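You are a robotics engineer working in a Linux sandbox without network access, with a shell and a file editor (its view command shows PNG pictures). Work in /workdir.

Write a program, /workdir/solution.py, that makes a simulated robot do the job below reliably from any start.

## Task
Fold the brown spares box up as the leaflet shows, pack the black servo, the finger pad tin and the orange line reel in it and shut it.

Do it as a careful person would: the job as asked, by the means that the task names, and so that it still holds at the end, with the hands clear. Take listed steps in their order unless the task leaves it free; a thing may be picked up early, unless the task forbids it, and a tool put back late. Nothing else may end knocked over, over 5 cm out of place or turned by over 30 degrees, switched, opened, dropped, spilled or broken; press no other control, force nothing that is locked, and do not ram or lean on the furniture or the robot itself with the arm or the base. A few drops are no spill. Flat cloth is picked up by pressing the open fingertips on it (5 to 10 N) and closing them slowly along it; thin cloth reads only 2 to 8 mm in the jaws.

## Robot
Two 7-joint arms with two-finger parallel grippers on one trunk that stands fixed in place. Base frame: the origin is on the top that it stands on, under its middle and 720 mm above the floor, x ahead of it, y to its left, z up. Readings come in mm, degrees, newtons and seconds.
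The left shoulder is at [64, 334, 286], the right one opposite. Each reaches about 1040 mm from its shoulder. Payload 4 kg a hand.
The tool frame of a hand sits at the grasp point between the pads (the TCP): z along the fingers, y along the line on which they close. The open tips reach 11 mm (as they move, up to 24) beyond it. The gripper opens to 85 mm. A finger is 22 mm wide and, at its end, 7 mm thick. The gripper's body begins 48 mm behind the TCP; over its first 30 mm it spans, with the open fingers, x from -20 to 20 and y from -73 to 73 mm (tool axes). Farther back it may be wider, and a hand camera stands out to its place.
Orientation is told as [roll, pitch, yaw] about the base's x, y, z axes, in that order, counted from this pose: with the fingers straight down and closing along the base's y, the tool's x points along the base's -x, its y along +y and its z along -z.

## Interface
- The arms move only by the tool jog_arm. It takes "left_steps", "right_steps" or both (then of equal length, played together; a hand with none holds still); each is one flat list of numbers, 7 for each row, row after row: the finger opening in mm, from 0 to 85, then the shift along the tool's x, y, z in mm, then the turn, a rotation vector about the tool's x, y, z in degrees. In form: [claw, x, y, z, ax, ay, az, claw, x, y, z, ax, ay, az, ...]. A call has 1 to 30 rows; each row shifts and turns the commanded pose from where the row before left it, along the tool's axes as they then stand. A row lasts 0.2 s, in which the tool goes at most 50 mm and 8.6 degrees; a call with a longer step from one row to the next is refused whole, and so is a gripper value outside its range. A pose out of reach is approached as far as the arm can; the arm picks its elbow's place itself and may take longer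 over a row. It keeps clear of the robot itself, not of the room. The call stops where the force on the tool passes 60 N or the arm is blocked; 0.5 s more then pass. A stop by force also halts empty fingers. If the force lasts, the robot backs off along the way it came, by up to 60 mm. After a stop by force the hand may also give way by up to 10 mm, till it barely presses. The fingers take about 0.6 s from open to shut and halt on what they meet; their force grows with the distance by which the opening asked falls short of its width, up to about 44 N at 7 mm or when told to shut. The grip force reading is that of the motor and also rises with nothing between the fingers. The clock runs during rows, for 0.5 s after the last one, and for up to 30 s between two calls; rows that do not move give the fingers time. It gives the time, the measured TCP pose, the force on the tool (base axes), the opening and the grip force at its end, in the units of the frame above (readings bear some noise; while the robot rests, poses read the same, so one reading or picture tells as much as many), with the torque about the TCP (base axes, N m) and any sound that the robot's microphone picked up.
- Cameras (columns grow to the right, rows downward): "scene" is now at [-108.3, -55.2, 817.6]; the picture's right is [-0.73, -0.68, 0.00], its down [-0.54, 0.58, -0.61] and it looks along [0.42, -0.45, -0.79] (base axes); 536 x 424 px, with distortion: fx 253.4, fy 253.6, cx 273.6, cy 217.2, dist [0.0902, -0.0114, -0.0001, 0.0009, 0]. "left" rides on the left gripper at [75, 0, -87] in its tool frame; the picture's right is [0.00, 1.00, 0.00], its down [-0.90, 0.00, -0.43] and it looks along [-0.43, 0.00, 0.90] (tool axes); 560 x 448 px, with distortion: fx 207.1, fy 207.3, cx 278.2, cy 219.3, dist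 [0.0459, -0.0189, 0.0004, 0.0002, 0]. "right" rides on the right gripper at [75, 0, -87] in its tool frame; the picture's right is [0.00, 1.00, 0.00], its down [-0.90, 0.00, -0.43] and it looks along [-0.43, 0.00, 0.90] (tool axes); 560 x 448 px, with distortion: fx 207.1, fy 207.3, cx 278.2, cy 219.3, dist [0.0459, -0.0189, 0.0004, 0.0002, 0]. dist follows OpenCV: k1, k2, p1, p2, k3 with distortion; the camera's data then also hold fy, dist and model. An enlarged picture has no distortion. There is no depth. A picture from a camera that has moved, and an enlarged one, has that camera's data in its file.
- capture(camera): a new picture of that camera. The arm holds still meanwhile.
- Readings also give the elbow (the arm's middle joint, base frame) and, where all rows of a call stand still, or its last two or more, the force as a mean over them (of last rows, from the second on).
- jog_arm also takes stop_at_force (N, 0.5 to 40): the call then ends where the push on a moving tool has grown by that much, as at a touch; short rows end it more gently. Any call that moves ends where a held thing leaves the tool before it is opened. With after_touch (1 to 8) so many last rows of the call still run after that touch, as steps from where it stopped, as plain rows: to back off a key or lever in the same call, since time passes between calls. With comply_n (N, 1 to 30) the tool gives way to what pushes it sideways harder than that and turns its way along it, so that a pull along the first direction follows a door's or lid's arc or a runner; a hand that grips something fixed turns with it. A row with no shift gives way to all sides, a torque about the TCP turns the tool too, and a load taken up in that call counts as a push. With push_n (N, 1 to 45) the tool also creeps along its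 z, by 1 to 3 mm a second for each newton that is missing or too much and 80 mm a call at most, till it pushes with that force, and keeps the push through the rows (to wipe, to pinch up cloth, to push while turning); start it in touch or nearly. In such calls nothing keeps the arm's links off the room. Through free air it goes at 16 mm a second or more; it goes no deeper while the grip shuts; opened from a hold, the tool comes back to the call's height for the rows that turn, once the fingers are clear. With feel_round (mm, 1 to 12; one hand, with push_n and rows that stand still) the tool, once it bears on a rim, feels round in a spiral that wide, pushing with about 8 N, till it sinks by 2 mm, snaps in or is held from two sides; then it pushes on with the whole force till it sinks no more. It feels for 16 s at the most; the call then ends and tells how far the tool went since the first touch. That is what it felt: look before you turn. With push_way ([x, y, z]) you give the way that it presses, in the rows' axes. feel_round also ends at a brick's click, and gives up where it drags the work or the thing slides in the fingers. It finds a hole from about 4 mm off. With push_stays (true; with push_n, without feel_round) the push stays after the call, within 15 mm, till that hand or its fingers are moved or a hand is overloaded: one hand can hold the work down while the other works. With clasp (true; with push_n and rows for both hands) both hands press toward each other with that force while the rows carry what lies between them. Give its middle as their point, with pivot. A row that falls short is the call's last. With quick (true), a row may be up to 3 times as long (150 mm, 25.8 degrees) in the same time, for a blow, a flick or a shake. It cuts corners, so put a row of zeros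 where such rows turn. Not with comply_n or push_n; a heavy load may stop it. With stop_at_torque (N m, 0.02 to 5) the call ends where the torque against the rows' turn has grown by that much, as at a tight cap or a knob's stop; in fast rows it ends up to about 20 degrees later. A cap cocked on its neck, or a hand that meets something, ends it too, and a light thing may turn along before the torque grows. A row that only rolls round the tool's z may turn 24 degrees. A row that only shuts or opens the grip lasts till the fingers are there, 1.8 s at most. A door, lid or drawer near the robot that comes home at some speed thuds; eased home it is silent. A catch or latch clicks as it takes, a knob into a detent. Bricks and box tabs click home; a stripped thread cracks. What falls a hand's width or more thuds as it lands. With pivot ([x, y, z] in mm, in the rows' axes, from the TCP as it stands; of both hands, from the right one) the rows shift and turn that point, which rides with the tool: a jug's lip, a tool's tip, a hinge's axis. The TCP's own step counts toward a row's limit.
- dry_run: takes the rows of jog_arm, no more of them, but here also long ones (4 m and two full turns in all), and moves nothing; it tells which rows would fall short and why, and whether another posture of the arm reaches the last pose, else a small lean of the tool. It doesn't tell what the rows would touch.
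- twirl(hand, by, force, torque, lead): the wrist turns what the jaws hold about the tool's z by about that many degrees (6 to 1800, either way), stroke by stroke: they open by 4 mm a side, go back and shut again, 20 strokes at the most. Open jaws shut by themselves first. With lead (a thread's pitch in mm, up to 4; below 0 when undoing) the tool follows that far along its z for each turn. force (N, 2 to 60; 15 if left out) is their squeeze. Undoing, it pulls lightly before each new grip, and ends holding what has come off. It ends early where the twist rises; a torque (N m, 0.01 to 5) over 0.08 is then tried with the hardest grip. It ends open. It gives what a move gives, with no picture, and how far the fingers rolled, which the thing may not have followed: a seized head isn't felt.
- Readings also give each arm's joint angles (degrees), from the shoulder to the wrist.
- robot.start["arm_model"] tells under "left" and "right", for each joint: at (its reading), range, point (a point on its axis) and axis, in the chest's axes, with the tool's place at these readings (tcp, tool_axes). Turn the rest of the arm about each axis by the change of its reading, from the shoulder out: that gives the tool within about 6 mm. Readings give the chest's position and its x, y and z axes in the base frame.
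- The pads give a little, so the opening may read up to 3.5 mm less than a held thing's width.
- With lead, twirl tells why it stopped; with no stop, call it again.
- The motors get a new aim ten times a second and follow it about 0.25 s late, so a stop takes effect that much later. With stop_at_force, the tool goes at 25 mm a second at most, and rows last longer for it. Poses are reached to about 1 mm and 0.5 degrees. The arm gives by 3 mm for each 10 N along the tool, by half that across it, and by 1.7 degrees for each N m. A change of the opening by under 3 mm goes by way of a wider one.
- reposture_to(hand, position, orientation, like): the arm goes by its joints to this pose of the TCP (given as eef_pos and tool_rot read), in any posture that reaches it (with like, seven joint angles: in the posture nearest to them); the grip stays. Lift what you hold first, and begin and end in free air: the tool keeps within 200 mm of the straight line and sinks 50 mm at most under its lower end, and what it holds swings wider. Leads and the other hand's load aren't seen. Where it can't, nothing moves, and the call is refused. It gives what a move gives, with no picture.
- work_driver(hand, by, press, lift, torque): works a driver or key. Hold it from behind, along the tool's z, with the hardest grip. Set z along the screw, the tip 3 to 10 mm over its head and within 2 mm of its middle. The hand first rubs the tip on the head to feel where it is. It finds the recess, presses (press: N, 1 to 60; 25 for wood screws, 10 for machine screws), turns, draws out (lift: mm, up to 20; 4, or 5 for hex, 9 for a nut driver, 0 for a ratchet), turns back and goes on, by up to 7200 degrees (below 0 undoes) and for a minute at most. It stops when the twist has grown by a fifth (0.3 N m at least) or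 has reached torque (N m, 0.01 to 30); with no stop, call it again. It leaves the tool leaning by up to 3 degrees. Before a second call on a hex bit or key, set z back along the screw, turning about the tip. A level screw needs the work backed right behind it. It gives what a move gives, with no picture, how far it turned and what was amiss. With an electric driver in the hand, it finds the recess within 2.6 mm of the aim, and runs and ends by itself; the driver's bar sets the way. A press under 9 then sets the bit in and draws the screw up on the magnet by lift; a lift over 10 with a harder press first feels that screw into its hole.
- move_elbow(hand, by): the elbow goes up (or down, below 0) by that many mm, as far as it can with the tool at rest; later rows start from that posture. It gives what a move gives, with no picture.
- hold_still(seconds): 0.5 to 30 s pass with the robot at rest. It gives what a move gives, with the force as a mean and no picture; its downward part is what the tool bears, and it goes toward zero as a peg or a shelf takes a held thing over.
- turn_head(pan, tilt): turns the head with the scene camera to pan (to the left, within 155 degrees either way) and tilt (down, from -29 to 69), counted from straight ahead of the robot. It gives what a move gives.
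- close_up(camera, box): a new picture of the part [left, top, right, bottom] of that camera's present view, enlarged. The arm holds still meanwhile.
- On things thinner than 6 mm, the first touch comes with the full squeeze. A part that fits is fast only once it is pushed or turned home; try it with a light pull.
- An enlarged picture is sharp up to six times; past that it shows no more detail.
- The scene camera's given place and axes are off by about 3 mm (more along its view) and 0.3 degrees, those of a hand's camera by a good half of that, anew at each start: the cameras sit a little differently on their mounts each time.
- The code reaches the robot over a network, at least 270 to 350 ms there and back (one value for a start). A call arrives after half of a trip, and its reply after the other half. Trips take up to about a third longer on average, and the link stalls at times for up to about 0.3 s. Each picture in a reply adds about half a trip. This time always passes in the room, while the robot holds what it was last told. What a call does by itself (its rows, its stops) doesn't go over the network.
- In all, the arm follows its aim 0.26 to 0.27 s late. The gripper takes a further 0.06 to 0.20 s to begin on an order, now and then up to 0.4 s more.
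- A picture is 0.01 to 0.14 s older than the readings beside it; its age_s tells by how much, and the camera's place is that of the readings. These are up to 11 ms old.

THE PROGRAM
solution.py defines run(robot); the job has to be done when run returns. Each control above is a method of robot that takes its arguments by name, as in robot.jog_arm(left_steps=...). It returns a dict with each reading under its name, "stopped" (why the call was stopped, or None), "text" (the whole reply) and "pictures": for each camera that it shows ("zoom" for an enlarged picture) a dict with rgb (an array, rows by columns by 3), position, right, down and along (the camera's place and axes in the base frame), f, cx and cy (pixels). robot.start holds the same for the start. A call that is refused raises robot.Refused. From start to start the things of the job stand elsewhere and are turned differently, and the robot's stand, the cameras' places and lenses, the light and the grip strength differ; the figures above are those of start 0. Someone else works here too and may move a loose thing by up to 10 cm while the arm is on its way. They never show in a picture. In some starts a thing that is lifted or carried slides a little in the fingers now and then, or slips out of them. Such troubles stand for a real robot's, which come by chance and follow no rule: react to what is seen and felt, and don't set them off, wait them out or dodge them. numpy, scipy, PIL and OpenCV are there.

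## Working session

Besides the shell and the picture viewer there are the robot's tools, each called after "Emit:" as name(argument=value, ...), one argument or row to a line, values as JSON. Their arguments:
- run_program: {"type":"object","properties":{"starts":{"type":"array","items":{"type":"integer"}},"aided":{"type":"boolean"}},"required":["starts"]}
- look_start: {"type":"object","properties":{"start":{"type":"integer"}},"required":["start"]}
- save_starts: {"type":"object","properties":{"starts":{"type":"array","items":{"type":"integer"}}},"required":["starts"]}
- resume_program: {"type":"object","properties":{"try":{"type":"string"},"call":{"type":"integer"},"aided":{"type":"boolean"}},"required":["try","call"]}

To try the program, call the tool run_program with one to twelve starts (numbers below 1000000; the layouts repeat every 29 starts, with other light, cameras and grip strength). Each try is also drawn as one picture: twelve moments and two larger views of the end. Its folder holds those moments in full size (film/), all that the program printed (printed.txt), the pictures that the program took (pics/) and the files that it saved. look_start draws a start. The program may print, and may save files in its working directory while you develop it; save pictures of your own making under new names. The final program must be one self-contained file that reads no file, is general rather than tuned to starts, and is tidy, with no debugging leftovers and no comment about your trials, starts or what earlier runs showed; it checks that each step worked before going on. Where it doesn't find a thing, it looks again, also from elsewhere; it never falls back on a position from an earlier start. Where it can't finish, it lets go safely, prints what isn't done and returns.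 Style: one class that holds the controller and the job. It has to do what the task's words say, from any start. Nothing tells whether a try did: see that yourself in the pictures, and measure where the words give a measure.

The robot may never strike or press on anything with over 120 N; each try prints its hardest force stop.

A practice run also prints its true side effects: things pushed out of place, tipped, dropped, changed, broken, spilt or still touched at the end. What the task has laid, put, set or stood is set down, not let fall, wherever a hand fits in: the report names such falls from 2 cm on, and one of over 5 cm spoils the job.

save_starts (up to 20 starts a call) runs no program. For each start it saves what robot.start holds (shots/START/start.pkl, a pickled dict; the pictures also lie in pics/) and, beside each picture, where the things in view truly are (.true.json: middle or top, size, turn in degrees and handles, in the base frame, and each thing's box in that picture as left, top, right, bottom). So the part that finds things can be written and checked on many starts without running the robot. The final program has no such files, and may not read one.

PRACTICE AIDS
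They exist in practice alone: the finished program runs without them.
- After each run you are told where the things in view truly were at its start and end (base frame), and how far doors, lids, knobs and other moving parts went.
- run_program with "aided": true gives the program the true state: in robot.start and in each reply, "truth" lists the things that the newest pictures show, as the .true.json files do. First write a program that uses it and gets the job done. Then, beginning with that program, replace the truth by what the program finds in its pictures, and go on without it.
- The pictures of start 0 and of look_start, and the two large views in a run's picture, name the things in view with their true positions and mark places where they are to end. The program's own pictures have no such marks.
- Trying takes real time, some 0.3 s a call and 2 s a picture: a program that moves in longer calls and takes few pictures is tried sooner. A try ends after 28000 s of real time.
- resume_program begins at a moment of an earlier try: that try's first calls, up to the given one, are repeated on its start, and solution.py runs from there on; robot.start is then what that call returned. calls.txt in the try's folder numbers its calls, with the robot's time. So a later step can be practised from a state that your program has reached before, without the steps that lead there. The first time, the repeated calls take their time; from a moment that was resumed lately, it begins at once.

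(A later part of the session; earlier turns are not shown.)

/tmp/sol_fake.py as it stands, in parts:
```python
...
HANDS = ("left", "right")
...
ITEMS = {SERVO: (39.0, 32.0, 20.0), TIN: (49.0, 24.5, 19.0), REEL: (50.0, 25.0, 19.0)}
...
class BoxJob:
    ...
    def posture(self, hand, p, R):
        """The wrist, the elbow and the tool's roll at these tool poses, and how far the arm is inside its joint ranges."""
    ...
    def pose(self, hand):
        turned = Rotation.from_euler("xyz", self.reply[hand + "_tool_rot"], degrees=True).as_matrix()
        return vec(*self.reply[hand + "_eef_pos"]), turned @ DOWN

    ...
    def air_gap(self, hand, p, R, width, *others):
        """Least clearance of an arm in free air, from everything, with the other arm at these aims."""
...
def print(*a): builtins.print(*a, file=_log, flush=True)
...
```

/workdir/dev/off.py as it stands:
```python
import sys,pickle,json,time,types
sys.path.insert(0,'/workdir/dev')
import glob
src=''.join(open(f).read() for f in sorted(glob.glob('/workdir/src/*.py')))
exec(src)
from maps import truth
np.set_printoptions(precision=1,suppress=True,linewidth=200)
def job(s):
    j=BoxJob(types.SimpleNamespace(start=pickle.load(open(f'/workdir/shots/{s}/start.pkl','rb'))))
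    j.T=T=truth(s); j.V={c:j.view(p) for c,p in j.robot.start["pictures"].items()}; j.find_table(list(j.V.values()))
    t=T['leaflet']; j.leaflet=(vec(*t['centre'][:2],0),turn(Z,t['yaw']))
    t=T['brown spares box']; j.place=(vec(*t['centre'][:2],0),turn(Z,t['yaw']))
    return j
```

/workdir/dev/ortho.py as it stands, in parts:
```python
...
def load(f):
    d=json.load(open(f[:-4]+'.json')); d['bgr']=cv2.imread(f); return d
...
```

```bash
cd /workdir; cat runs/046_start17/log.txt | cut -c1-200 | grep -E "   \. |STEP" | grep -v "set down"; ls runs/046_start17
```

```text
51 134 STEP RS 16 left at [164. -40.] -180 [1, -24] hold [-78. -23.] 88 [-13, 17]
52 137   . down: l tip[160.9 -29.4   1.5] e[1 0 0] F[0 1 2] r tip[-72.4 -33.    5.3] e[ 2  2 16] F[ 2 -3 32] |  
53 139   . push: l tip[153.8 -31.3   2.1] e[11 -1  3] F[18 -1  1] r tip[-72.3 -33.    5.4] e[-4  3 15] F[-9 -4 34] |  
54 143   . pried: l tip[143.8 -31.5  30.2] e[ 9 -2  4] F[15  0  5] r tip[-72.4 -32.9   5.4] e[-4  3 15] F[-10  -3  35] | RS36 
55 148   . upright: l tip[104.8 -29.1  37.6] e[4 1 2] F[ 5 -1  2] r tip[-72.4 -32.9   5.3] e[-1  3 15] F[-6 -4 36] | RS92 
56 151   . over 151.1: l tip[ 72.5 -28.9  22.3] e[ 7 -1 12] F[12  2 27] r tip[-72.4 -32.9   5.3] e[-1  3 15] F[-6 -4 35] | RBE-30 RFE-30 RS149 
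57 152   . over 162.3: l tip[ 69.1 -28.9  15.8] e[ 4 -1 11] F[ 6  3 24] r tip[-72.4 -32.9   5.3] e[-1  3 15] F[-6 -4 35] | RBE-73 RFE-67 RS160 
60 155   . done right side: | RBE-35 RFE-33 RS84 
65 170 STEP LS 11 right at [-164.   30.] 180 [-1, 0] hold [55. 36.] -2 [16, 15]
66 174   . down: r tip[-160.7   28.7   -0.2] e[ 0 -1  2] F[-2 -1  7] l tip[49.3 30.7  4.9] e[ 3  0 10] F[ 4  1 31] |  
67 176   . push: r tip[-153.9   29.    -0.4] e[-13   0   0] F[-21  -1   2] l tip[49.3 30.6  4.8] e[ 9 -1 10] F[10  1 30] |  
68 180   . pried: r tip[-145.2   28.7   28.1] e[-12   0   2] F[-18  -1   6] l tip[49.5 30.5  4.7] e[ 9 -1 10] F[11  0 31] | LS35 
69 185   . upright: r tip[-105.3   29.7   35.5] e[-5  0  1] F[-5  1  3] l tip[49.6 30.6  4.9] e[ 5 -1 10] F[ 5  0 31] | LS92 
70 188   . over 149.2: r tip[-74.5  29.3  20.6] e[-8  3 13] F[-13  -3  25] l tip[49.6 30.6  4.9] e[ 5 -1 10] F[ 7  0 31] | LFE-30 LS148 LBE-29 
71 189   . over 162.4: r tip[-70.6  29.2  13.4] e[-4  3 12] F[-9 -2 24] l tip[49.6 30.6  4.9] e[ 5 -1 10] F[ 6  1 31] | LFE-78 LS161 LBE-78 
74 192   . done left side: | LFE-38 LS84 LBE-38 
79 208 STEP RFE 25 left at [143. -95.] -5 [1, -10] hold [-54.  33.] -1 [-23, -4]
81 220   . swept: l tip[ 54.8 -53.5   9.1] e[0 1 1] F[-1  1  1] r tip[-46.3  32.6   6.4] e[ 0  2 10] F[ 0 -2 21] | RFE150 
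85 224   . done right front ear: | RFE84 RS82 
90 236 STEP RBE 19 left at [140. 102.] 6 [17, -8] hold [-47. -36.] 135 [-5, -3]
92 247   . swept: l tip[46.9 73.2 10.4] e[3 6 2] F[ 6 12  3] r tip[-47.7 -42.    2.3] e[ 0 -3 10] F[ -3 -11  25] | RBE68 RS92 | box [-32. -35.] -10.9  
96 252   . done right back ear: | RBE34 RS84 
96 252   . setback: the right back ear did not stay folded: |  
131 362 STEP LFE 14 right at [-140. -102.] 6 [-17, 8] hold [52.  7.] -3 [17, 18]
133 373   . swept: r tip[-46.  -73.    6.5] e[-3 -5 -2] F[-2 -7 -1] l tip[47.7  0.8  5.6] e[ 4 -1  6] F[ 2  6 18] | LFE67 LS91 | box [31. 37.] -11.5  
137 378   . done left front ear: | LFE31 LS84 
137 378   . setback: the left front ear did not stay folded: |  
154 446 STEP LFE 32 right at [-143.  -95.] -175 [-1, -10] hold [ 5. 69.] -180 [12, -1]
156 458   . swept: r tip[-54.5 -53.6   8. ] e[0 1 0] F[0 0 2] l tip[ 0.3 68.2  4.2] e[ 0 -5  8] F[ 1  1 19] | LFE147 LS86 
160 462   . done left front ear: | LFE83 LS83 
165 475 STEP RBE 31 left at [140.  99.] 5 [9, -4] hold [ -4. -76.] -135 [-11, -14]
167 487   . swept: l tip[48.9 62.6  8.6] e[-1 -2  2] F[-1  1  7] r tip[ -3.2 -68.9   5.5] e[ 0 -1 11] F[-3  2 24] | RBE159 RS90 
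171 492   . done right back ear: | RBE79 RS76 
171 492   . setback: the right back ear did not stay folded: |  
214 607 STEP RBE 34 left at [144.  99.] 4 [11, 6] hold [  2. -71.] 0 [4, -3]
216 618   . swept: l tip[48.  54.7 11. ] e[ 0 -2  3] F[ 0 -2  2] r tip[ -2.5 -68.8   2.5] e[1 0 9] F[-4  1 21] | RBE151 RS88 
220 623   . done right back ear: | RBE90 RS84 
225 636 STEP LBE 32 left at [-143.   95.] 175 [-1, 10] hold [  2. -71.] 0 [4, -3]
227 647   . swept: l tip[-55.1  53.4   7.6] e[ 0 -1  0] F[0 1 0] r tip[ -0.6 -66.7   2.5] e[3 2 9] F[-3  2 23] | LBE151 
231 651   . done left back ear: | LBE85 
236 666 STEP FW 12 right at [   3. -222.] 90 [7, -1] hold [-3. 94.] 43 [-7, 20]
237 671   . down: r tip[   0.9 -218.8    0.2] e[2 0 1] F[0 0 3] l tip[ 0.5 87.8  4.1] e[-2 -5 19] F[-2  0 35] |  
238 673   . push: r tip[   2.  -210.5    0.2] e[ 2 -9  3] F[ -2 -13   3] l tip[ 0.5 87.9  4.1] e[-2 -1 16] F[-1  5 32] |  
239 677   . pried: r tip[   2.1 -195.9   35.3] e[  3 -10   5] F[ -2 -14   8] l tip[ 0.6 88.5  4. ] e[-2  0 16] F[-1  6 32] | IW28 WT18 
240 679   . seat: r tip[   2.3 -215.3    3.5] e[2 1 0] F[ 1  0 -1] l tip[ 0.7 88.5  4.1] e[-2 -3 17] F[-1  3 32] | IW10 WT4 
241 686   . rolled: r tip[  0.7 -92.2  68.4] e[ 1 -1  1] F[-2 -2  3] l tip[ 0.7 88.6  4.1] e[-2 -3 17] F[-1  3 32] | IW31 WT57 FW66 LS81 
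242 690   . over: r tip[  2.  -52.8  46. ] e[3 0 2] F[1 0 7] l tip[ 0.8 88.5  4.1] e[-2 -3 17] F[-1  2 31] | IW46 WT63 FW91 RFE97 LFE96 RS86 LS86 
244 694   . home -70 10 4: r tip[  1.1 -59.2  10.3] e[1 2 0] F[1 2 2] l tip[ 0.8 88.6  4.1] e[-2 -8 23] F[-2 -4 38] | IW58 WT97 FW89 RFE90 LFE90 RS90 LS90 
245 695   . home -72 9 14: r tip[  1.1 -61.9   9.1] e[ 1  7 -2] F[ 1 10  0] l tip[ 0.9 88.7  4.4] e[ -2 -11  24] F[-1 -8 40] | IW62 
246 697   . home -80 13 24: r tip[  0.4 -71.3  13.4] e[ 0 11 -3] F[ 0 16 -1] l tip[ 0.9 88.5  4.5] e[ -2 -14  25] F[ -1 -14  38] | IW97 WT74 | box [-0. -0.] 0.8 1 
247 699   . home -88 20 26: r tip[ -0.4 -76.6  18.6] e[-1 15 -5] F[-1 23 -6] l tip[ 1.  88.4  4.5] e[ -1 -15  26] F[ -1 -14  37] | IW109 WT70 BW2 | box [-0. -0.] 0.8 2 
248 700   . home -88 20 9: r tip[ -0.1 -76.7  18.9] e[ 0  5 -2] F[ 1  7 -2] l tip[ 1.  88.4  4.3] e[-1 -9 23] F[-2 -5 40] |  | box [ 0. -1.] 0.8 2 
249 702   . home -89 9 9: r tip[  0.4 -77.    9.8] e[1 5 1] F[-1  9  5] l tip[ 1.  88.3  4.3] e[-2 -9 24] F[-2 -5 42] | BW0 
250 706   . top: r tip[  0.3 -91.9  53.2] e[ 5  0 13] F[-4  1 27] l tip[ 1.  88.4  4.2] e[-1 -5 18] F[-1 -3 31] |  
252 710   . home -70 10 4: r tip[  0.7 -61.4  10.1] e[1 0 0] F[0 1 0] l tip[ 1.  88.6  4.2] e[-2 -8 23] F[-2 -4 38] |  
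253 712   . home -75 9 14: r tip[  3.  -71.2  11.6] e[3 0 0] F[1 0 0] l tip[ 1.  88.7  4.2] e[ -2 -11  24] F[ 0 -9 40] |  
254 714   . home -83 13 24: r tip[  2.2 -76.9  15.5] e[ 2  8 -1] F[ 1 12 -1] l tip[ 1.1 89.2  4.3] e[ -2 -13  25] F[ -1 -14  37] |  | box [-0. -0.] 0.8 1 
255 716   . home -89 20 26: r tip[  2.3 -77.2  19.6] e[ 2 15 -5] F[-2 24 -6] l tip[ 1.1 89.   4.3] e[ -1 -14  25] F[  1 -13  39] | BW2 | box [-0. -0.] 0.8 2 
256 717   . home -89 20 9: r tip[  2.4 -77.3  20.1] e[ 2  5 -1] F[ 2  8 -3] l tip[ 1.  88.9  4.2] e[-1 -9 23] F[-1 -6 39] |  | box [ 0. -1.] 0.8 2 
257 719   . home -90 9 9: r tip[  2.5 -77.9  10.5] e[3 5 2] F[0 7 5] l tip[ 1.  88.9  4.3] e[-2 -9 24] F[-1 -7 38] | IW103 WT77 BW0 
258 722   . top: r tip[  1.1 -92.2  51.6] e[ 5 -1 11] F[ 1  1 20] l tip[ 1.1 88.5  4.3] e[-1 -5 18] F[-1 -1 29] | IW92 WT87 click, click
261 726   . done front wall: |  | box [ 0. -6.] 1.1  
265 742 STEP RLW 18 right at [152. 209.] 0 [1, -12] hold [-42. 218.] -178 [-23, 9]
266 746   . down: r tip[150.2 215.3   0.6] e[2 1 2] F[1 1 4] l tip[-32.3 216.4   6.5] e[-3 -1 14] F[ 1  2 32] |  
267 748   . push: r tip[139.8 214.8   0.5] e[11 -1  5] F[12  0  6] l tip[-32.2 216.3   6.3] e[-9 -2 14] F[-9  4 33] |  
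268 751   . pried: r tip[133.4 214.3  22.4] e[14 -1  5] F[18  1  4] l tip[-32.2 216.2   6.3] e[-10  -2  14] F[-10   3  33] | RLW32 
269 756   . upright: r tip[ 99.8 214.   27.3] e[ 6 -1  2] F[ 6 -1  3] l tip[-32.3 216.2   6.4] e[-6 -2 14] F[-5  4 31] | RLW91 
270 758   . over 171.3: r tip[ 71.1 214.2   7.3] e[4 0 3] F[ 3 -1  3] l tip[-32.3 216.2   6.4] e[-6 -2 14] F[-6  3 31] | RLW170 
271 760   . over 173.8: r tip[ 70.9 214.1   6.1] e[4 0 7] F[ 1  2 14] l tip[-32.3 216.2   6.4] e[-6 -2 14] F[-5  3 31] | RLW172 
272 761   . over 174.0: r tip[ 71.  214.1   6. ] e[ 4  0 10] F[-2 -1 20] l tip[-32.3 216.2   6.4] e[-6 -2 14] F[-5  3 32] |  
276 766   . done right lid wing: | RLW100 
280 772 STEP LLW 20 left at [-152.  232.] 180 [-1, 0] hold [ 56. 205.] 1 [8, -22]
281 776   . down: l tip[-149.   234.     0.1] e[-1  1  2] F[0 0 0] r tip[ 53.  215.3   3.5] e[ 6  2 15] F[-2 -2 30] |  
282 778   . push: l tip[-137.1  233.8   -0. ] e[-8  1  3] F[-13   4   2] r tip[ 53.1 215.3   3.2] e[13  0 16] F[ 9  1 30] |  
283 782   . pried: l tip[-128.9  233.5   24.6] e[-11   0   5] F[-17   1   5] r tip[ 53.2 215.3   3.2] e[13  0 16] F[ 8  1 30] | LLW37 
284 787   . upright: l tip[-94.6 232.3  28.8] e[-3  0  3] F[-7  1  1] r tip[ 53.1 215.3   3.4] e[ 9  1 15] F[ 5  1 28] | LLW96 
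285 789   . over 170.9: l tip[-66.3 232.9   7.5] e[-1  0  4] F[-2  0  5] r tip[ 53.1 215.3   3.4] e[ 9  1 15] F[ 6  1 28] | LLW170 
286 790   . over 173.4: l tip[-66.2 232.8   6.2] e[-1  0  8] F[ 0  3 14] r tip[ 53.1 215.3   3.4] e[ 9  1 15] F[ 6  1 28] | LLW172 
287 791   . over 173.6: l tip[-66.3 232.8   6.1] e[-1  0 11] F[ 0  5 22] r tip[ 53.1 215.3   3.4] e[ 9  1 15] F[ 5  1 28] |  
288 792   . over 173.8: l tip[-66.3 232.8   6. ] e[-1  0 13] F[ 0  6 28] r tip[ 53.1 215.3   3.4] e[ 9  1 15] F[ 5  0 28] |  
292 797   . done left lid wing: | LLW101 
297 813 STEP LF 14 right at [-22. 394.] 90 [0, 1] hold [  6. 165.] 0 [13, 1]
298 818   . down: r tip[-21.2 391.7  -0.2] e[2 1 2] F[0 0 3] l tip[ -2.3 168.9   4.2] e[-2 -2 17] F[-2  2 31] |  | box [-4.  1.] -0.3  
299 820   . push: r tip[-21.  382.8  -0.1] e[ 2 12  4] F[ 0 15  2] l tip[ -2.2 168.9   4.2] e[-2 -9 19] F[-2 -5 31] |  | box [-4.  1.] -0.3  
300 823   . pried: r tip[-22.7 374.2  23.7] e[ 1 12  5] F[-2 17  7] l tip[ -2.3 168.    4.2] e[ -2 -10  19] F[-2 -8 30] | LF36 
301 829   . upright: r tip[-21.2 338.9  26.5] e[1 2 0] F[-1  5  1] l tip[ -2.2 168.1   4.3] e[-2 -6 18] F[-3 -3 31] | LF97 
302 831   . over 109.7: r tip[-21.8 331.3  30.2] e[1 2 1] F[0 3 0] l tip[ -2.1 168.1   4.3] e[-2 -6 18] F[-2 -3 32] | LF110 
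305 835   . done lid flap: | LF59 
350 933 STEP BW 30 left at [ 88. 275.] -90 [0, -8] hold [-40. -61.] -90 [-1, -2]
353 945   . raised: l tip[ 87.5 119.1 173.7] e[0 2 3] F[-1  6  9] | RLW90 LBE89 
355 949   . let go: l tip[ 85.6 224.7 118.4] e[-2 -3  1] F[0 1 0] w30.2/0.0 | lid6 LBE85 
358 952   . done back wall: |  
364 967 STEP lid 5 left at [ -8. 365.] 88 [-20, 10] hold [   0. -117.] -90 [0, -22]
365 978   . behind: l tip[ -1.3 358.8  40.8] e[-1  0 -1] F[ 0  0 -1] r tip[  -0.1 -108.5   36.1] e[0 0 0] F[-1  0  0] |  
366 983   . raise: l tip[ -1.2 104.  191.7] e[-1  0 -2] F[0 1 0] r tip[  -0.3 -108.7   36.3] e[0 0 0] F[-1  0  0] | lid18 BW78 LBE89 
367 987   . raise: l tip[ 0.9 76.8 66.1] e[ 1 -2 -1] F[-1 -1  4] r tip[  -0.3 -108.5   36.2] e[0 0 0] F[1 0 0] | lid63 BW90 
368 989   . clamp: l tip[ 0.5 92.5 55. ] e[-2 -5 16] F[ 0  1 32] r tip[  -0.2 -108.6   36.4] e[0 0 0] F[ 0  1 -1] | lid72 BW85 
369 992   . tuck 20: r tip[  -0.1 -112.4   56.6] e[0 0 1] F[0 0 0] | LF62 
370 994   . tuck 0: r tip[  0.  -93.1  56.2] e[0 0 1] F[-1 -2  0] | lid70 LF91 
371 997   . lower: l tip[-0.3 91.6 52. ] e[-2 -6 12] F[-1 -1 23] r tip[   0.1 -118.7   56.4] e[ 0 -1  1] F[0 0 0] | lid89 BW87 LLW100 LF90 
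372 1001   . press: l tip[-0.1 91.3 51.7] e[-2 -6 12] F[ 1 -3 22] r tip[ -0.3 -71.6  47.2] e[ 2 -1  0] F[0 0 2] | lid94 LF86 
376 1006   . done lid: |  
calls.pkl
calls.txt
film
film.png
log.txt
looks.pkl
pics
printed.txt
solution.py
states.pkl
```

View /workdir/runs/046_start17/film.png

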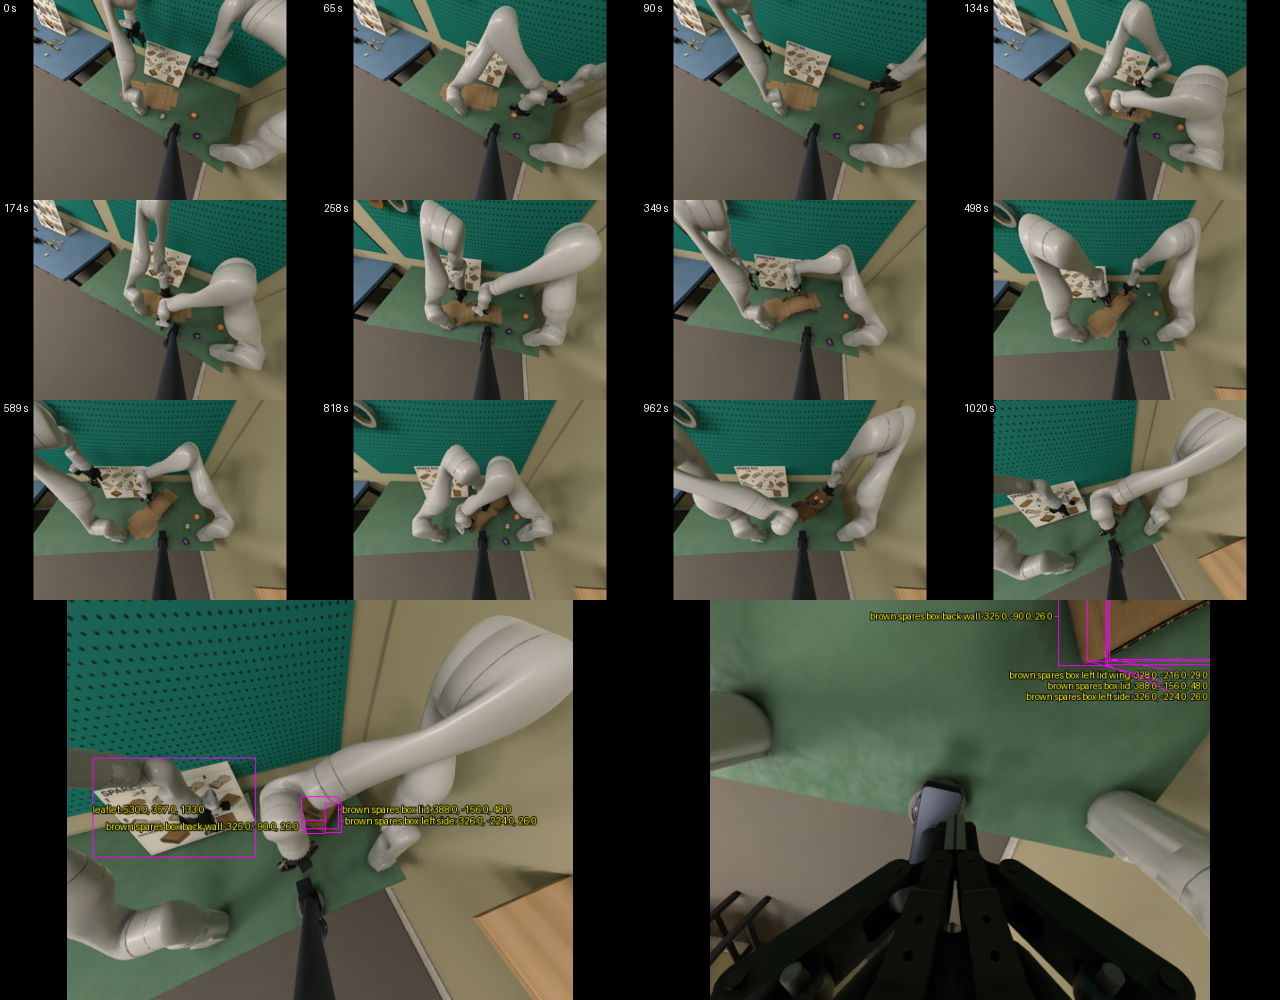

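```bash
cd /workdir; python - <<'E'
import pickle,numpy as np
np.set_printoptions(precision=1,suppress=True,linewidth=200)
def L(p):
    f=open(p,'rb'); o=[]
    while 1:
        try:o.append(pickle.load(f))
        except EOFError: return o
c=L('runs/046_start22/calls.pkl')
for n,a,b,r in c[:3]+c[-1:]:
    print(n,{k:(len(v)//7 if 'steps' in k else v) for k,v in a.items()})
    for h in ('left','right'): print('  ',h,b[h+'_eef_pos'],b[h+'_joint angles'],'->',r[h+'_eef_pos'],r[h+'_tool_rot'],r[h+'_joint angles'],r[h+'_elbow'])
    print(r['text'][:500])
c=L('runs/046_start0/calls.pkl')
for n,a,b,r in c:
  if r['stopped'] and 'blocked' in r['stopped']:
    print(n,{k:(len(v)//7 if 'steps' in k else v) for k,v in a.items()})
    print(np.array(a['left_steps']).reshape(-1,7))
    for h in ('left','right'): print('  ',h,b[h+'_eef_pos'],b[h+'_joint angles'],'->',r[h+'_eef_pos'],r[h+'_tool_rot'],r[h+'_joint angles'],r[h+'_elbow'])
    print(r['text'][:1200])
s=pickle.load(open('shots/22/start.pkl','rb')); print({h:s['arm_model'][h]['range'] for h in ('left','right')})
E
```

```text
jog_arm {'left_steps': 3, 'right_steps': 3}
   left [542.0, -40.9, 332.0] [39.2, 45.3, 5.9, 33.8, -4.3, 101.0, 144.2] -> [542.0, -41.1, 369.5] [0.0, 0.0, 0.0] [38.5, 48.5, 5.6, 20.1, -4.5, 111.5, 143.6] [309.2, 140.5, 563.3]
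   right [499.1, -335.6, 244.2] [-44.4, 49.7, -87.4, 90.9, 49.7, 87.4, 135.3] -> [498.6, -335.7, 369.7] [0.0, -0.1, 0.0] [-41.9, 42.3, -91.5, 72.9, 43.8, 103.4, 142.5] [259.1, -524.4, 603.5]
time: 1.9
left_eef_pos: [542.0, -41.1, 369.5]
left_tool_rot: [0.0, 0.0, 0.0]
left_wrist_force: [-0.1, -0.3, -0.3]
left_wrist_torque: [-0.02, -0.01, -0.01]
left_gripper_width: 85.0
left_grip_force: 0.0
left_joint angles: [38.5, 48.5, 5.6, 20.1, -4.5, 111.5, 143.6]
left_elbow: [309.2, 140.5, 563.3]
right_eef_pos: [498.6, -335.7, 369.7]
right_tool_rot: [0.0, -0.1, 0.0]
right_wrist_force: [-0.4, -0.1, -0.5]
right_wrist_torque: [0.0, 0.04, 0.0]
right_gripper_width: 85.2
right_grip_force: 0.0
right_jo
jog_arm {'right_steps': 24}
   left [542.0, -41.1, 369.5] [38.5, 48.5, 5.6, 20.1, -4.5, 111.5, 143.6] -> [542.0, -41.1, 369.8] [0.0, 0.0, 0.0] [38.5, 48.4, 5.6, 20.2, -4.5, 111.4, 143.6] [311.2, 136.0, 563.2]
   right [498.6, -335.7, 369.7] [-41.9, 42.3, -91.5, 72.9, 43.8, 103.4, 142.5] -> [502.5, -404.2, 304.0] [-0.1, -0.4, 43.5] [-45.3, 66.0, -116.8, 81.9, 67.3, 117.3, 175.5] [316.6, -610.9, 464.7]
time: 34.6
left_eef_pos: [542.0, -41.1, 369.8]
left_tool_rot: [0.0, 0.0, 0.0]
left_wrist_force: [-0.6, -0.3, -0.2]
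left_wrist_torque: [-0.01, -0.02, 0.0]
left_gripper_width: 85.0
left_grip_force: 0.1
left_joint angles: [38.5, 48.4, 5.6, 20.2, -4.5, 111.4, 143.6]
left_elbow: [311.2, 136.0, 563.2]
right_eef_pos: [502.5, -404.2, 304.0]
right_tool_rot: [-0.1, -0.4, 43.5]
right_wrist_force: [-0.6, -0.2, 0.3]
right_wrist_torque: [-0.01, 0.02, 0.02]
right_gripper_width: 79.9
right_grip_force: 0.1
right
jog_arm {'right_steps': 18}
   left [542.0, -41.1, 369.8] [38.5, 48.4, 5.6, 20.2, -4.5, 111.4, 143.6] -> [542.0, -41.1, 369.6] [0.0, 0.0, 0.0] [38.5, 48.4, 5.6, 20.1, -4.5, 111.5, 143.6] [308.5, 138.9, 567.6]
   right [502.5, -404.2, 304.0] [-45.3, 66.0, -116.8, 81.9, 67.3, 117.3, 175.5] -> [501.4, -403.5, 303.0] [-0.2, -0.1, 43.4] [-45.2, 65.9, -116.5, 82.1, 67.2, 117.3, 175.2] [317.8, -610.9, 459.1]
time: 36.4
left_eef_pos: [542.0, -41.1, 369.6]
left_tool_rot: [0.0, 0.0, 0.0]
left_wrist_force: [0.3, 0.4, -1.1]
left_wrist_torque: [-0.02, -0.01, 0.01]
left_gripper_width: 85.0
left_grip_force: 0.1
left_joint angles: [38.5, 48.4, 5.6, 20.1, -4.5, 111.5, 143.6]
left_elbow: [308.5, 138.9, 567.6]
right_eef_pos: [501.4, -403.5, 303.0]
right_tool_rot: [-0.2, -0.1, 43.4]
right_wrist_force: [-0.3, 0.2, 0.6]
right_wrist_torque: [0.01, -0.01, -0.02]
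right_gripper_width: 79.9
right_grip_force: 0.1
right_
jog_arm {'left_steps': 9}
   left [542.0, -41.1, 369.6] [38.5, 48.4, 5.6, 20.1, -4.5, 111.5, 143.6] -> [516.9, -34.5, 348.2] [0.2, 0.2, 5.1] [40.5, 40.9, 6.0, 39.1, -4.0, 100.3, 138.2] [269.5, 153.5, 601.7]
   right [497.7, -403.2, 295.8] [-45.7, 67.4, -118.1, 84.5, 68.1, 117.4, 175.4] -> [497.7, -403.1, 295.7] [-0.6, -0.7, 45.4] [-45.7, 67.4, -118.1, 84.5, 68.1, 117.4, 175.4] [320.1, -616.0, 450.0]
time: 136.2
left_eef_pos: [516.9, -34.5, 348.2]
left_tool_rot: [0.2, 0.2, 5.1]
left_wrist_force: [-0.5, 0.2, 0.0]
left_wrist_torque: [-0.02, -0.02, -0.02]
left_gripper_width: 85.0
left_grip_force: 0.2
left_joint angles: [40.5, 40.9, 6.0, 39.1, -4.0, 100.3, 138.2]
left_elbow: [269.5, 153.5, 601.7]
right_eef_pos: [497.7, -403.1, 295.7]
right_tool_rot: [-0.6, -0.7, 45.4]
right_wrist_force: [0.6, 0.2, 0.0]
right_wrist_torque: [0.01, 0.04, -0.01]
right_gripper_width: 79.9
right_grip_force: 0.1
right_
jog_arm {'left_steps': 11, 'right_steps': 11}
[[  0.    7.1 -10.8  26.6  -0.    0.   -0.1]
 [  0.    7.1 -10.8  26.6  -0.    0.   -0.1]
 [  0.    2.4  -2.3   4.2  -0.    0.   -0. ]
 [  0.    2.4  -2.3   4.2  -0.    0.   -0. ]
 [  0.    2.4  -2.3   4.2  -0.    0.   -0. ]
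 [  0.    2.4  -2.3   4.2  -0.    0.   -0. ]
 [  0.    2.4  -2.3   4.2  -0.    0.   -0. ]
 [  0.    2.4  -2.3   4.2  -0.    0.   -0. ]
 [  0.    2.4  -2.3   4.2  -0.    0.   -0. ]
 [  0.    2.4  -2.3   4.2  -0.    0.   -0. ]
 [  0.    2.4  -2.3   4.2  -0.    0.   -0. ]]
   left [413.7, -382.0, 95.9] [71.2, 62.1, 18.0, 49.0, -16.6, 45.9, -133.3] -> [407.6, -382.3, 28.5] [20.5, -17.7, -107.0] [72.4, 65.7, 17.4, 55.2, -18.1, 34.5, -132.3] [184.4, -37.2, 454.9]
   right [375.8, -577.1, 87.5] [-27.5, 36.7, 12.2, 101.7, -4.2, 53.5, -63.5] -> [371.7, -577.4, 24.3] [12.0, -0.9, 76.0] [-29.0, 43.5, 10.2, 104.2, -4.5, 44.2, -63.2] [313.2, -474.2, 590.4]
time: 151.7
left_eef_pos: [407.6, -382.3, 28.5]
left_tool_rot: [20.5, -17.7, -107.0]
left_wrist_force: [0.8, 0.0, 0.9]
left_wrist_torque: [0.04, 0.03, -0.02]
left_gripper_width: 0.3
left_grip_force: 35.5
left_joint angles: [72.4, 65.7, 17.4, 55.2, -18.1, 34.5, -132.3]
left_elbow: [184.4, -37.2, 454.9]
right_eef_pos: [371.7, -577.4, 24.3]
right_tool_rot: [12.0, -0.9, 76.0]
right_wrist_force: [-0.3, -0.4, 2.4]
right_wrist_torque: [-0.01, -0.01, -0.04]
right_gripper_width: 0.0
right_grip_force: 35.1
right_joint angles: [-29.0, 43.5, 10.2, 104.2, -4.5, 44.2, -63.2]
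right_elbow: [313.2, -474.2, 590.4]
left joints allow a turn about the tool's z of: [350.0, -60.0]
right joints allow a turn about the tool's z of: [160.0, -300.0]
chest position: [-0.1, 0.1, 285.8]
chest axes: [[1.0, 0.0, 0.0001], [0.0, 1.0, -0.0001], [-0.0001, 0.0001, 1.0]]
head pan, tilt: [-46.9, 52.4]
stops so far: 1
stopped in row 11 (left hand): the arm was blocked; the commanded pose is now the measured one
{'left': [[-175.0, 175.0], [-126.0, 126.0], [-175.0, 175.0], [2.0, 145.0], [-175.0, 175.0], [-117.0, 117.0], [-175.0, 175.0]], 'right': [[-175.0, 175.0], [-126.0, 126.0], [-175.0, 175.0], [2.0, 145.0], [-175.0, 175.0], [-117.0, 117.0], [-175.0, 175.0]]}
```

View /workdir/runs/046_start22/film.png

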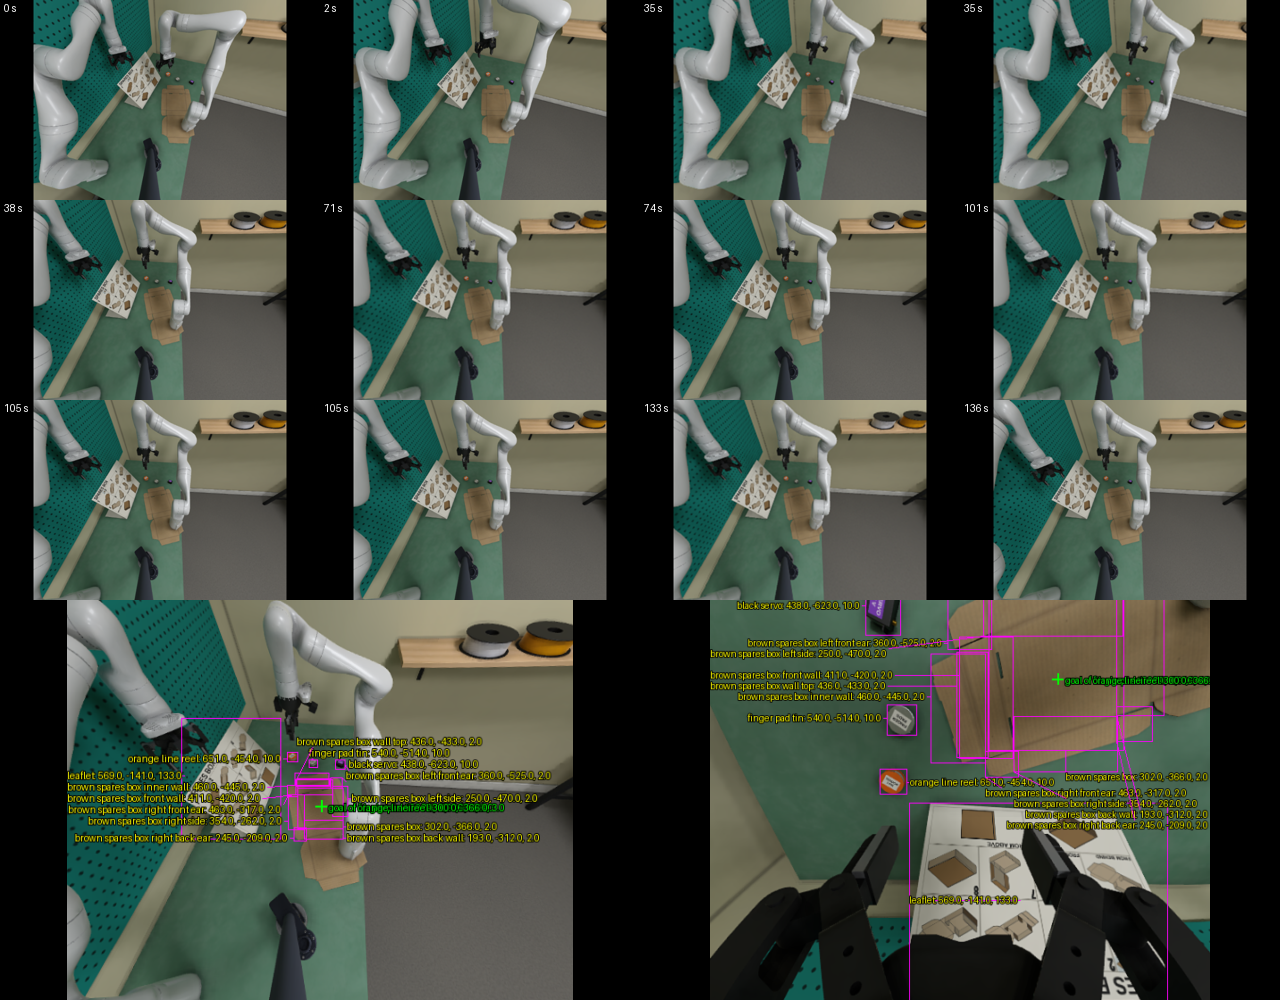

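```bash
cd /workdir; cat > /tmp/s.py <<'E'
import sys; sys.path.insert(0,'/workdir/dev')
from off import *
for s in range(29):
    j=job(s); o=f"{s:2d} tab {np.degrees(np.arctan2(j.table[1,1],j.table[1,0])):4.0f} {j.table[1,2]:4.0f}"
    for h in HANDS:
        w,e,roll,ease=j.posture(h,*j.pose(h)); 
        o+=f" | {j.pose(h)[0].round().astype(int).tolist()} J{np.round(j.reply[h+'_joint angles']).astype(int).tolist()} roll {roll:.0f} off {np.linalg.norm(e-j.reply[h+'_elbow']):.0f} gap {j.air_gap(h,*j.pose(h),85):.0f}"
    print(o.replace(', ',','), [ (n,t['centre']) for n,t in j.T.items() if 'box' not in n and n not in ITEMS and n!='leaflet'])
E
python /tmp/s.py; ls runs/046_start22/film
```

```text
 0 tab   44  459 | [375,-30,286] J[48,24,0,79,0,76,131] roll -131 off 7 gap 40 | [212,-780,244] J[-54,26,26,86,-12,70,-98] roll -109 off 51 gap 66 []
 1 tab    1  643 | [373,-50,234] J[46,28,-7,83,3,69,127] roll -129 off 19 gap 46 | [456,-598,278] J[-19,25,23,81,-10,76,-137] roll -146 off 43 gap -127 []
 2 tab    0  647 | [440,133,284] J[-3,23,-44,88,16,75,137] roll -153 off 91 gap 22 | [479,-256,272] J[-26,27,-54,90,22,74,149] roll 170 off 119 gap 5 []
 3 tab    0  648 | [494,386,241] J[33,30,62,95,-28,72,-145] roll 173 off 137 gap -2 | [448,-104,257] J[10,25,-30,88,13,71,138] roll 150 off 65 gap 25 []
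 4 tab   44  449 | [375,-28,276] J[48,24,0,81,0,75,131] roll -131 off 6 gap 11 | [212,-780,245] J[-54,26,26,86,-12,70,-98] roll -109 off 51 gap 66 []
 5 tab    0  646 | [452,88,306] J[17,23,-22,80,8,79,141] roll -148 off 47 gap 27 | [439,-390,291] J[33,15,54,98,-13,74,-156] roll -171 off 72 gap -21 []
 6 tab   45  455 | [376,-6,319] J[48,21,3,78,-1,81,134] roll -133 off 1 gap 24 | [212,-780,244] J[-52,27,31,86,-14,71,-96] roll -109 off 59 gap 66 []
 7 tab   46  450 | [376,-10,298] J[41,22,-9,80,3,77,130] roll -133 off 23 gap 42 | [499,-336,244] J[-42,38,-71,91,37,77,147] roll -179 off 190 gap -4 []
 8 tab    0  648 | [421,185,288] J[-8,16,-38,95,10,73,147] roll -158 off 63 gap 17 | [482,-251,329] J[-32,32,-73,81,31,88,141] roll 169 off 163 gap 6 []
 9 tab    0  648 | [374,38,280] J[38,18,-7,90,2,72,135] roll -137 off 18 gap 38 | [453,-418,247] J[38,31,78,101,-32,75,-133] roll -167 off 177 gap -48 []
10 tab   45  449 | [376,-8,283] J[42,23,-7,83,3,75,131] roll -133 off 19 gap 36 | [499,-335,244] J[-30,27,-43,91,19,69,163] roll -179 off 98 gap -4 []
11 tab   45  449 | [369,-72,343] J[48,28,-7,64,3,89,125] roll -128 off 18 gap 47 | [212,-780,244] J[-54,27,27,86,-13,70,-97] roll -109 off 53 gap 66 []
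12 tab   45  449 | [538,-75,285] J[34,50,-22,36,17,96,133] roll -140 off 45 gap -8 | [499,-335,244] J[-31,28,-46,91,21,70,161] roll -179 off 107 gap -4 []
13 tab    0  648 | [452,83,308] J[18,23,-22,79,9,80,140] roll -148 off 46 gap 27 | [458,-292,325] J[-44,34,-84,87,34,89,140] roll 175 off 198 gap 0 []
14 tab   46  450 | [453,-76,342] J[55,37,21,48,-13,96,141] roll -134 off 35 gap 41 | [499,-335,244] J[36,27,55,94,-23,71,-156] roll -179 off 111 gap -4 []
15 tab   45  449 | [375,-29,250] J[46,26,-3,84,2,70,130] roll -131 off 12 gap 44 | [499,-336,250] J[-44,47,-84,90,47,86,138] roll -179 off 247 gap -4 []
16 tab    0  656 | [543,6,325] J[27,41,-17,45,11,95,140] roll -146 off 38 gap -17 | [420,-466,263] J[21,18,55,101,-15,69,-142] roll -159 off 83 gap 6 []
17 tab    0  648 | [452,567,308] J[-10,22,32,81,-12,80,-138] roll 149 off 56 gap 26 | [376,18,328] J[50,22,3,75,-1,83,134] roll 132 off 1 gap 43 []
18 tab   45  461 | [375,-29,245] J[41,26,-12,84,6,70,126] roll -131 off 31 gap 25 | [212,-780,245] J[-56,26,24,86,-11,70,-99] roll -109 off 45 gap 66 []
19 tab   44  457 | [372,-58,239] J[43,30,-13,81,7,71,123] roll -129 off 35 gap 41 | [499,-336,244] J[-33,29,-50,91,23,70,159] roll -179 off 121 gap -4 []
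20 tab    0  648 | [430,164,302] J[-4,18,-37,90,11,76,145] roll -156 off 64 gap 19 | [486,-313,309] J[-41,33,-73,85,32,85,148] roll 178 off 172 gap -3 []
21 tab    0  648 | [433,155,336] J[-1,17,-36,84,10,82,145] roll -155 off 61 gap 20 | [434,-152,305] J[-3,19,-39,88,12,77,142] roll 155 off 70 gap 20 []
22 tab   44  463 | [542,-41,332] J[39,45,6,34,-4,101,144] roll -142 off 3 gap -25 | [499,-336,244] J[-44,50,-87,91,50,87,135] roll -179 off 265 gap -4 [('tape roll', [330.0, 259.0, 562.0])]
23 tab    0  648 | [376,14,278] J[42,20,-4,87,2,73,134] roll -135 off 16 gap 40 | [484,-363,252] J[34,25,57,96,-22,71,-153] roll -176 off 111 gap -1 []
24 tab   46  449 | [369,-73,341] J[48,28,-7,64,3,88,125] roll -128 off 19 gap 47 | [499,-336,244] J[-35,30,-53,91,25,71,157] roll -179 off 129 gap -4 []
25 tab    0  608 | [536,-89,249] J[43,49,4,41,-3,90,140] roll -139 off 1 gap -58 | [430,-520,257] J[-1,19,35,96,-12,68,-140] roll -153 off 53 gap 22 [('tape roll', [566.0, 200.0, 562.0])]
26 tab   46  454 | [536,-88,312] J[41,51,0,26,0,103,139] roll -139 off 9 gap 5 | [499,-335,244] J[-40,35,-64,91,32,75,151] roll -179 off 166 gap -4 []
27 tab   46  451 | [376,-21,245] J[40,26,-12,86,5,69,127] roll -132 off 28 gap 8 | [499,-335,245] J[40,31,64,94,-28,74,-151] roll -179 off 141 gap -4 []
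28 tab   45  449 | [374,-37,279] J[48,25,-2,79,1,76,130] roll -131 off 9 gap 22 | [499,-335,244] J[-22,24,-30,92,13,68,169] roll -179 off 67 gap -4 []
00_0s.png
01_2s.png
02_35s.png
03_35s.png
04_38s.png
05_71s.png
06_74s.png
07_101s.png
08_105s.png
09_105s.png
10_133s.png
11_136s.png
```

```bash
cd /workdir; python - <<'E'
import cv2,numpy as np,json,glob
ims=[cv2.resize(cv2.imread(f),(800,633)) for f in ('runs/046_start22/film/00_0s.png','runs/046_start22/film/11_136s.png','shots/25/pics/000_scene.png','shots/1/pics/000_scene.png')]
cv2.imwrite('/tmp/a.png',np.vstack([np.hstack(ims[:2]),np.hstack(ims[2:])]))
for s in (22,25):
  for f in glob.glob(f'shots/{s}/pics/*.true.json'):
    d=json.load(open(f)); d=d if isinstance(d,list) else d.get('truth',d)
    print([t for t in (d if isinstance(d,list) else list(d.values())[0]) if 'tape' in t['name']])
E
```

```text
Traceback (most recent call last):
  File "<stdin>", line 7, in <module>
TypeError: 'float' object is not iterable
```

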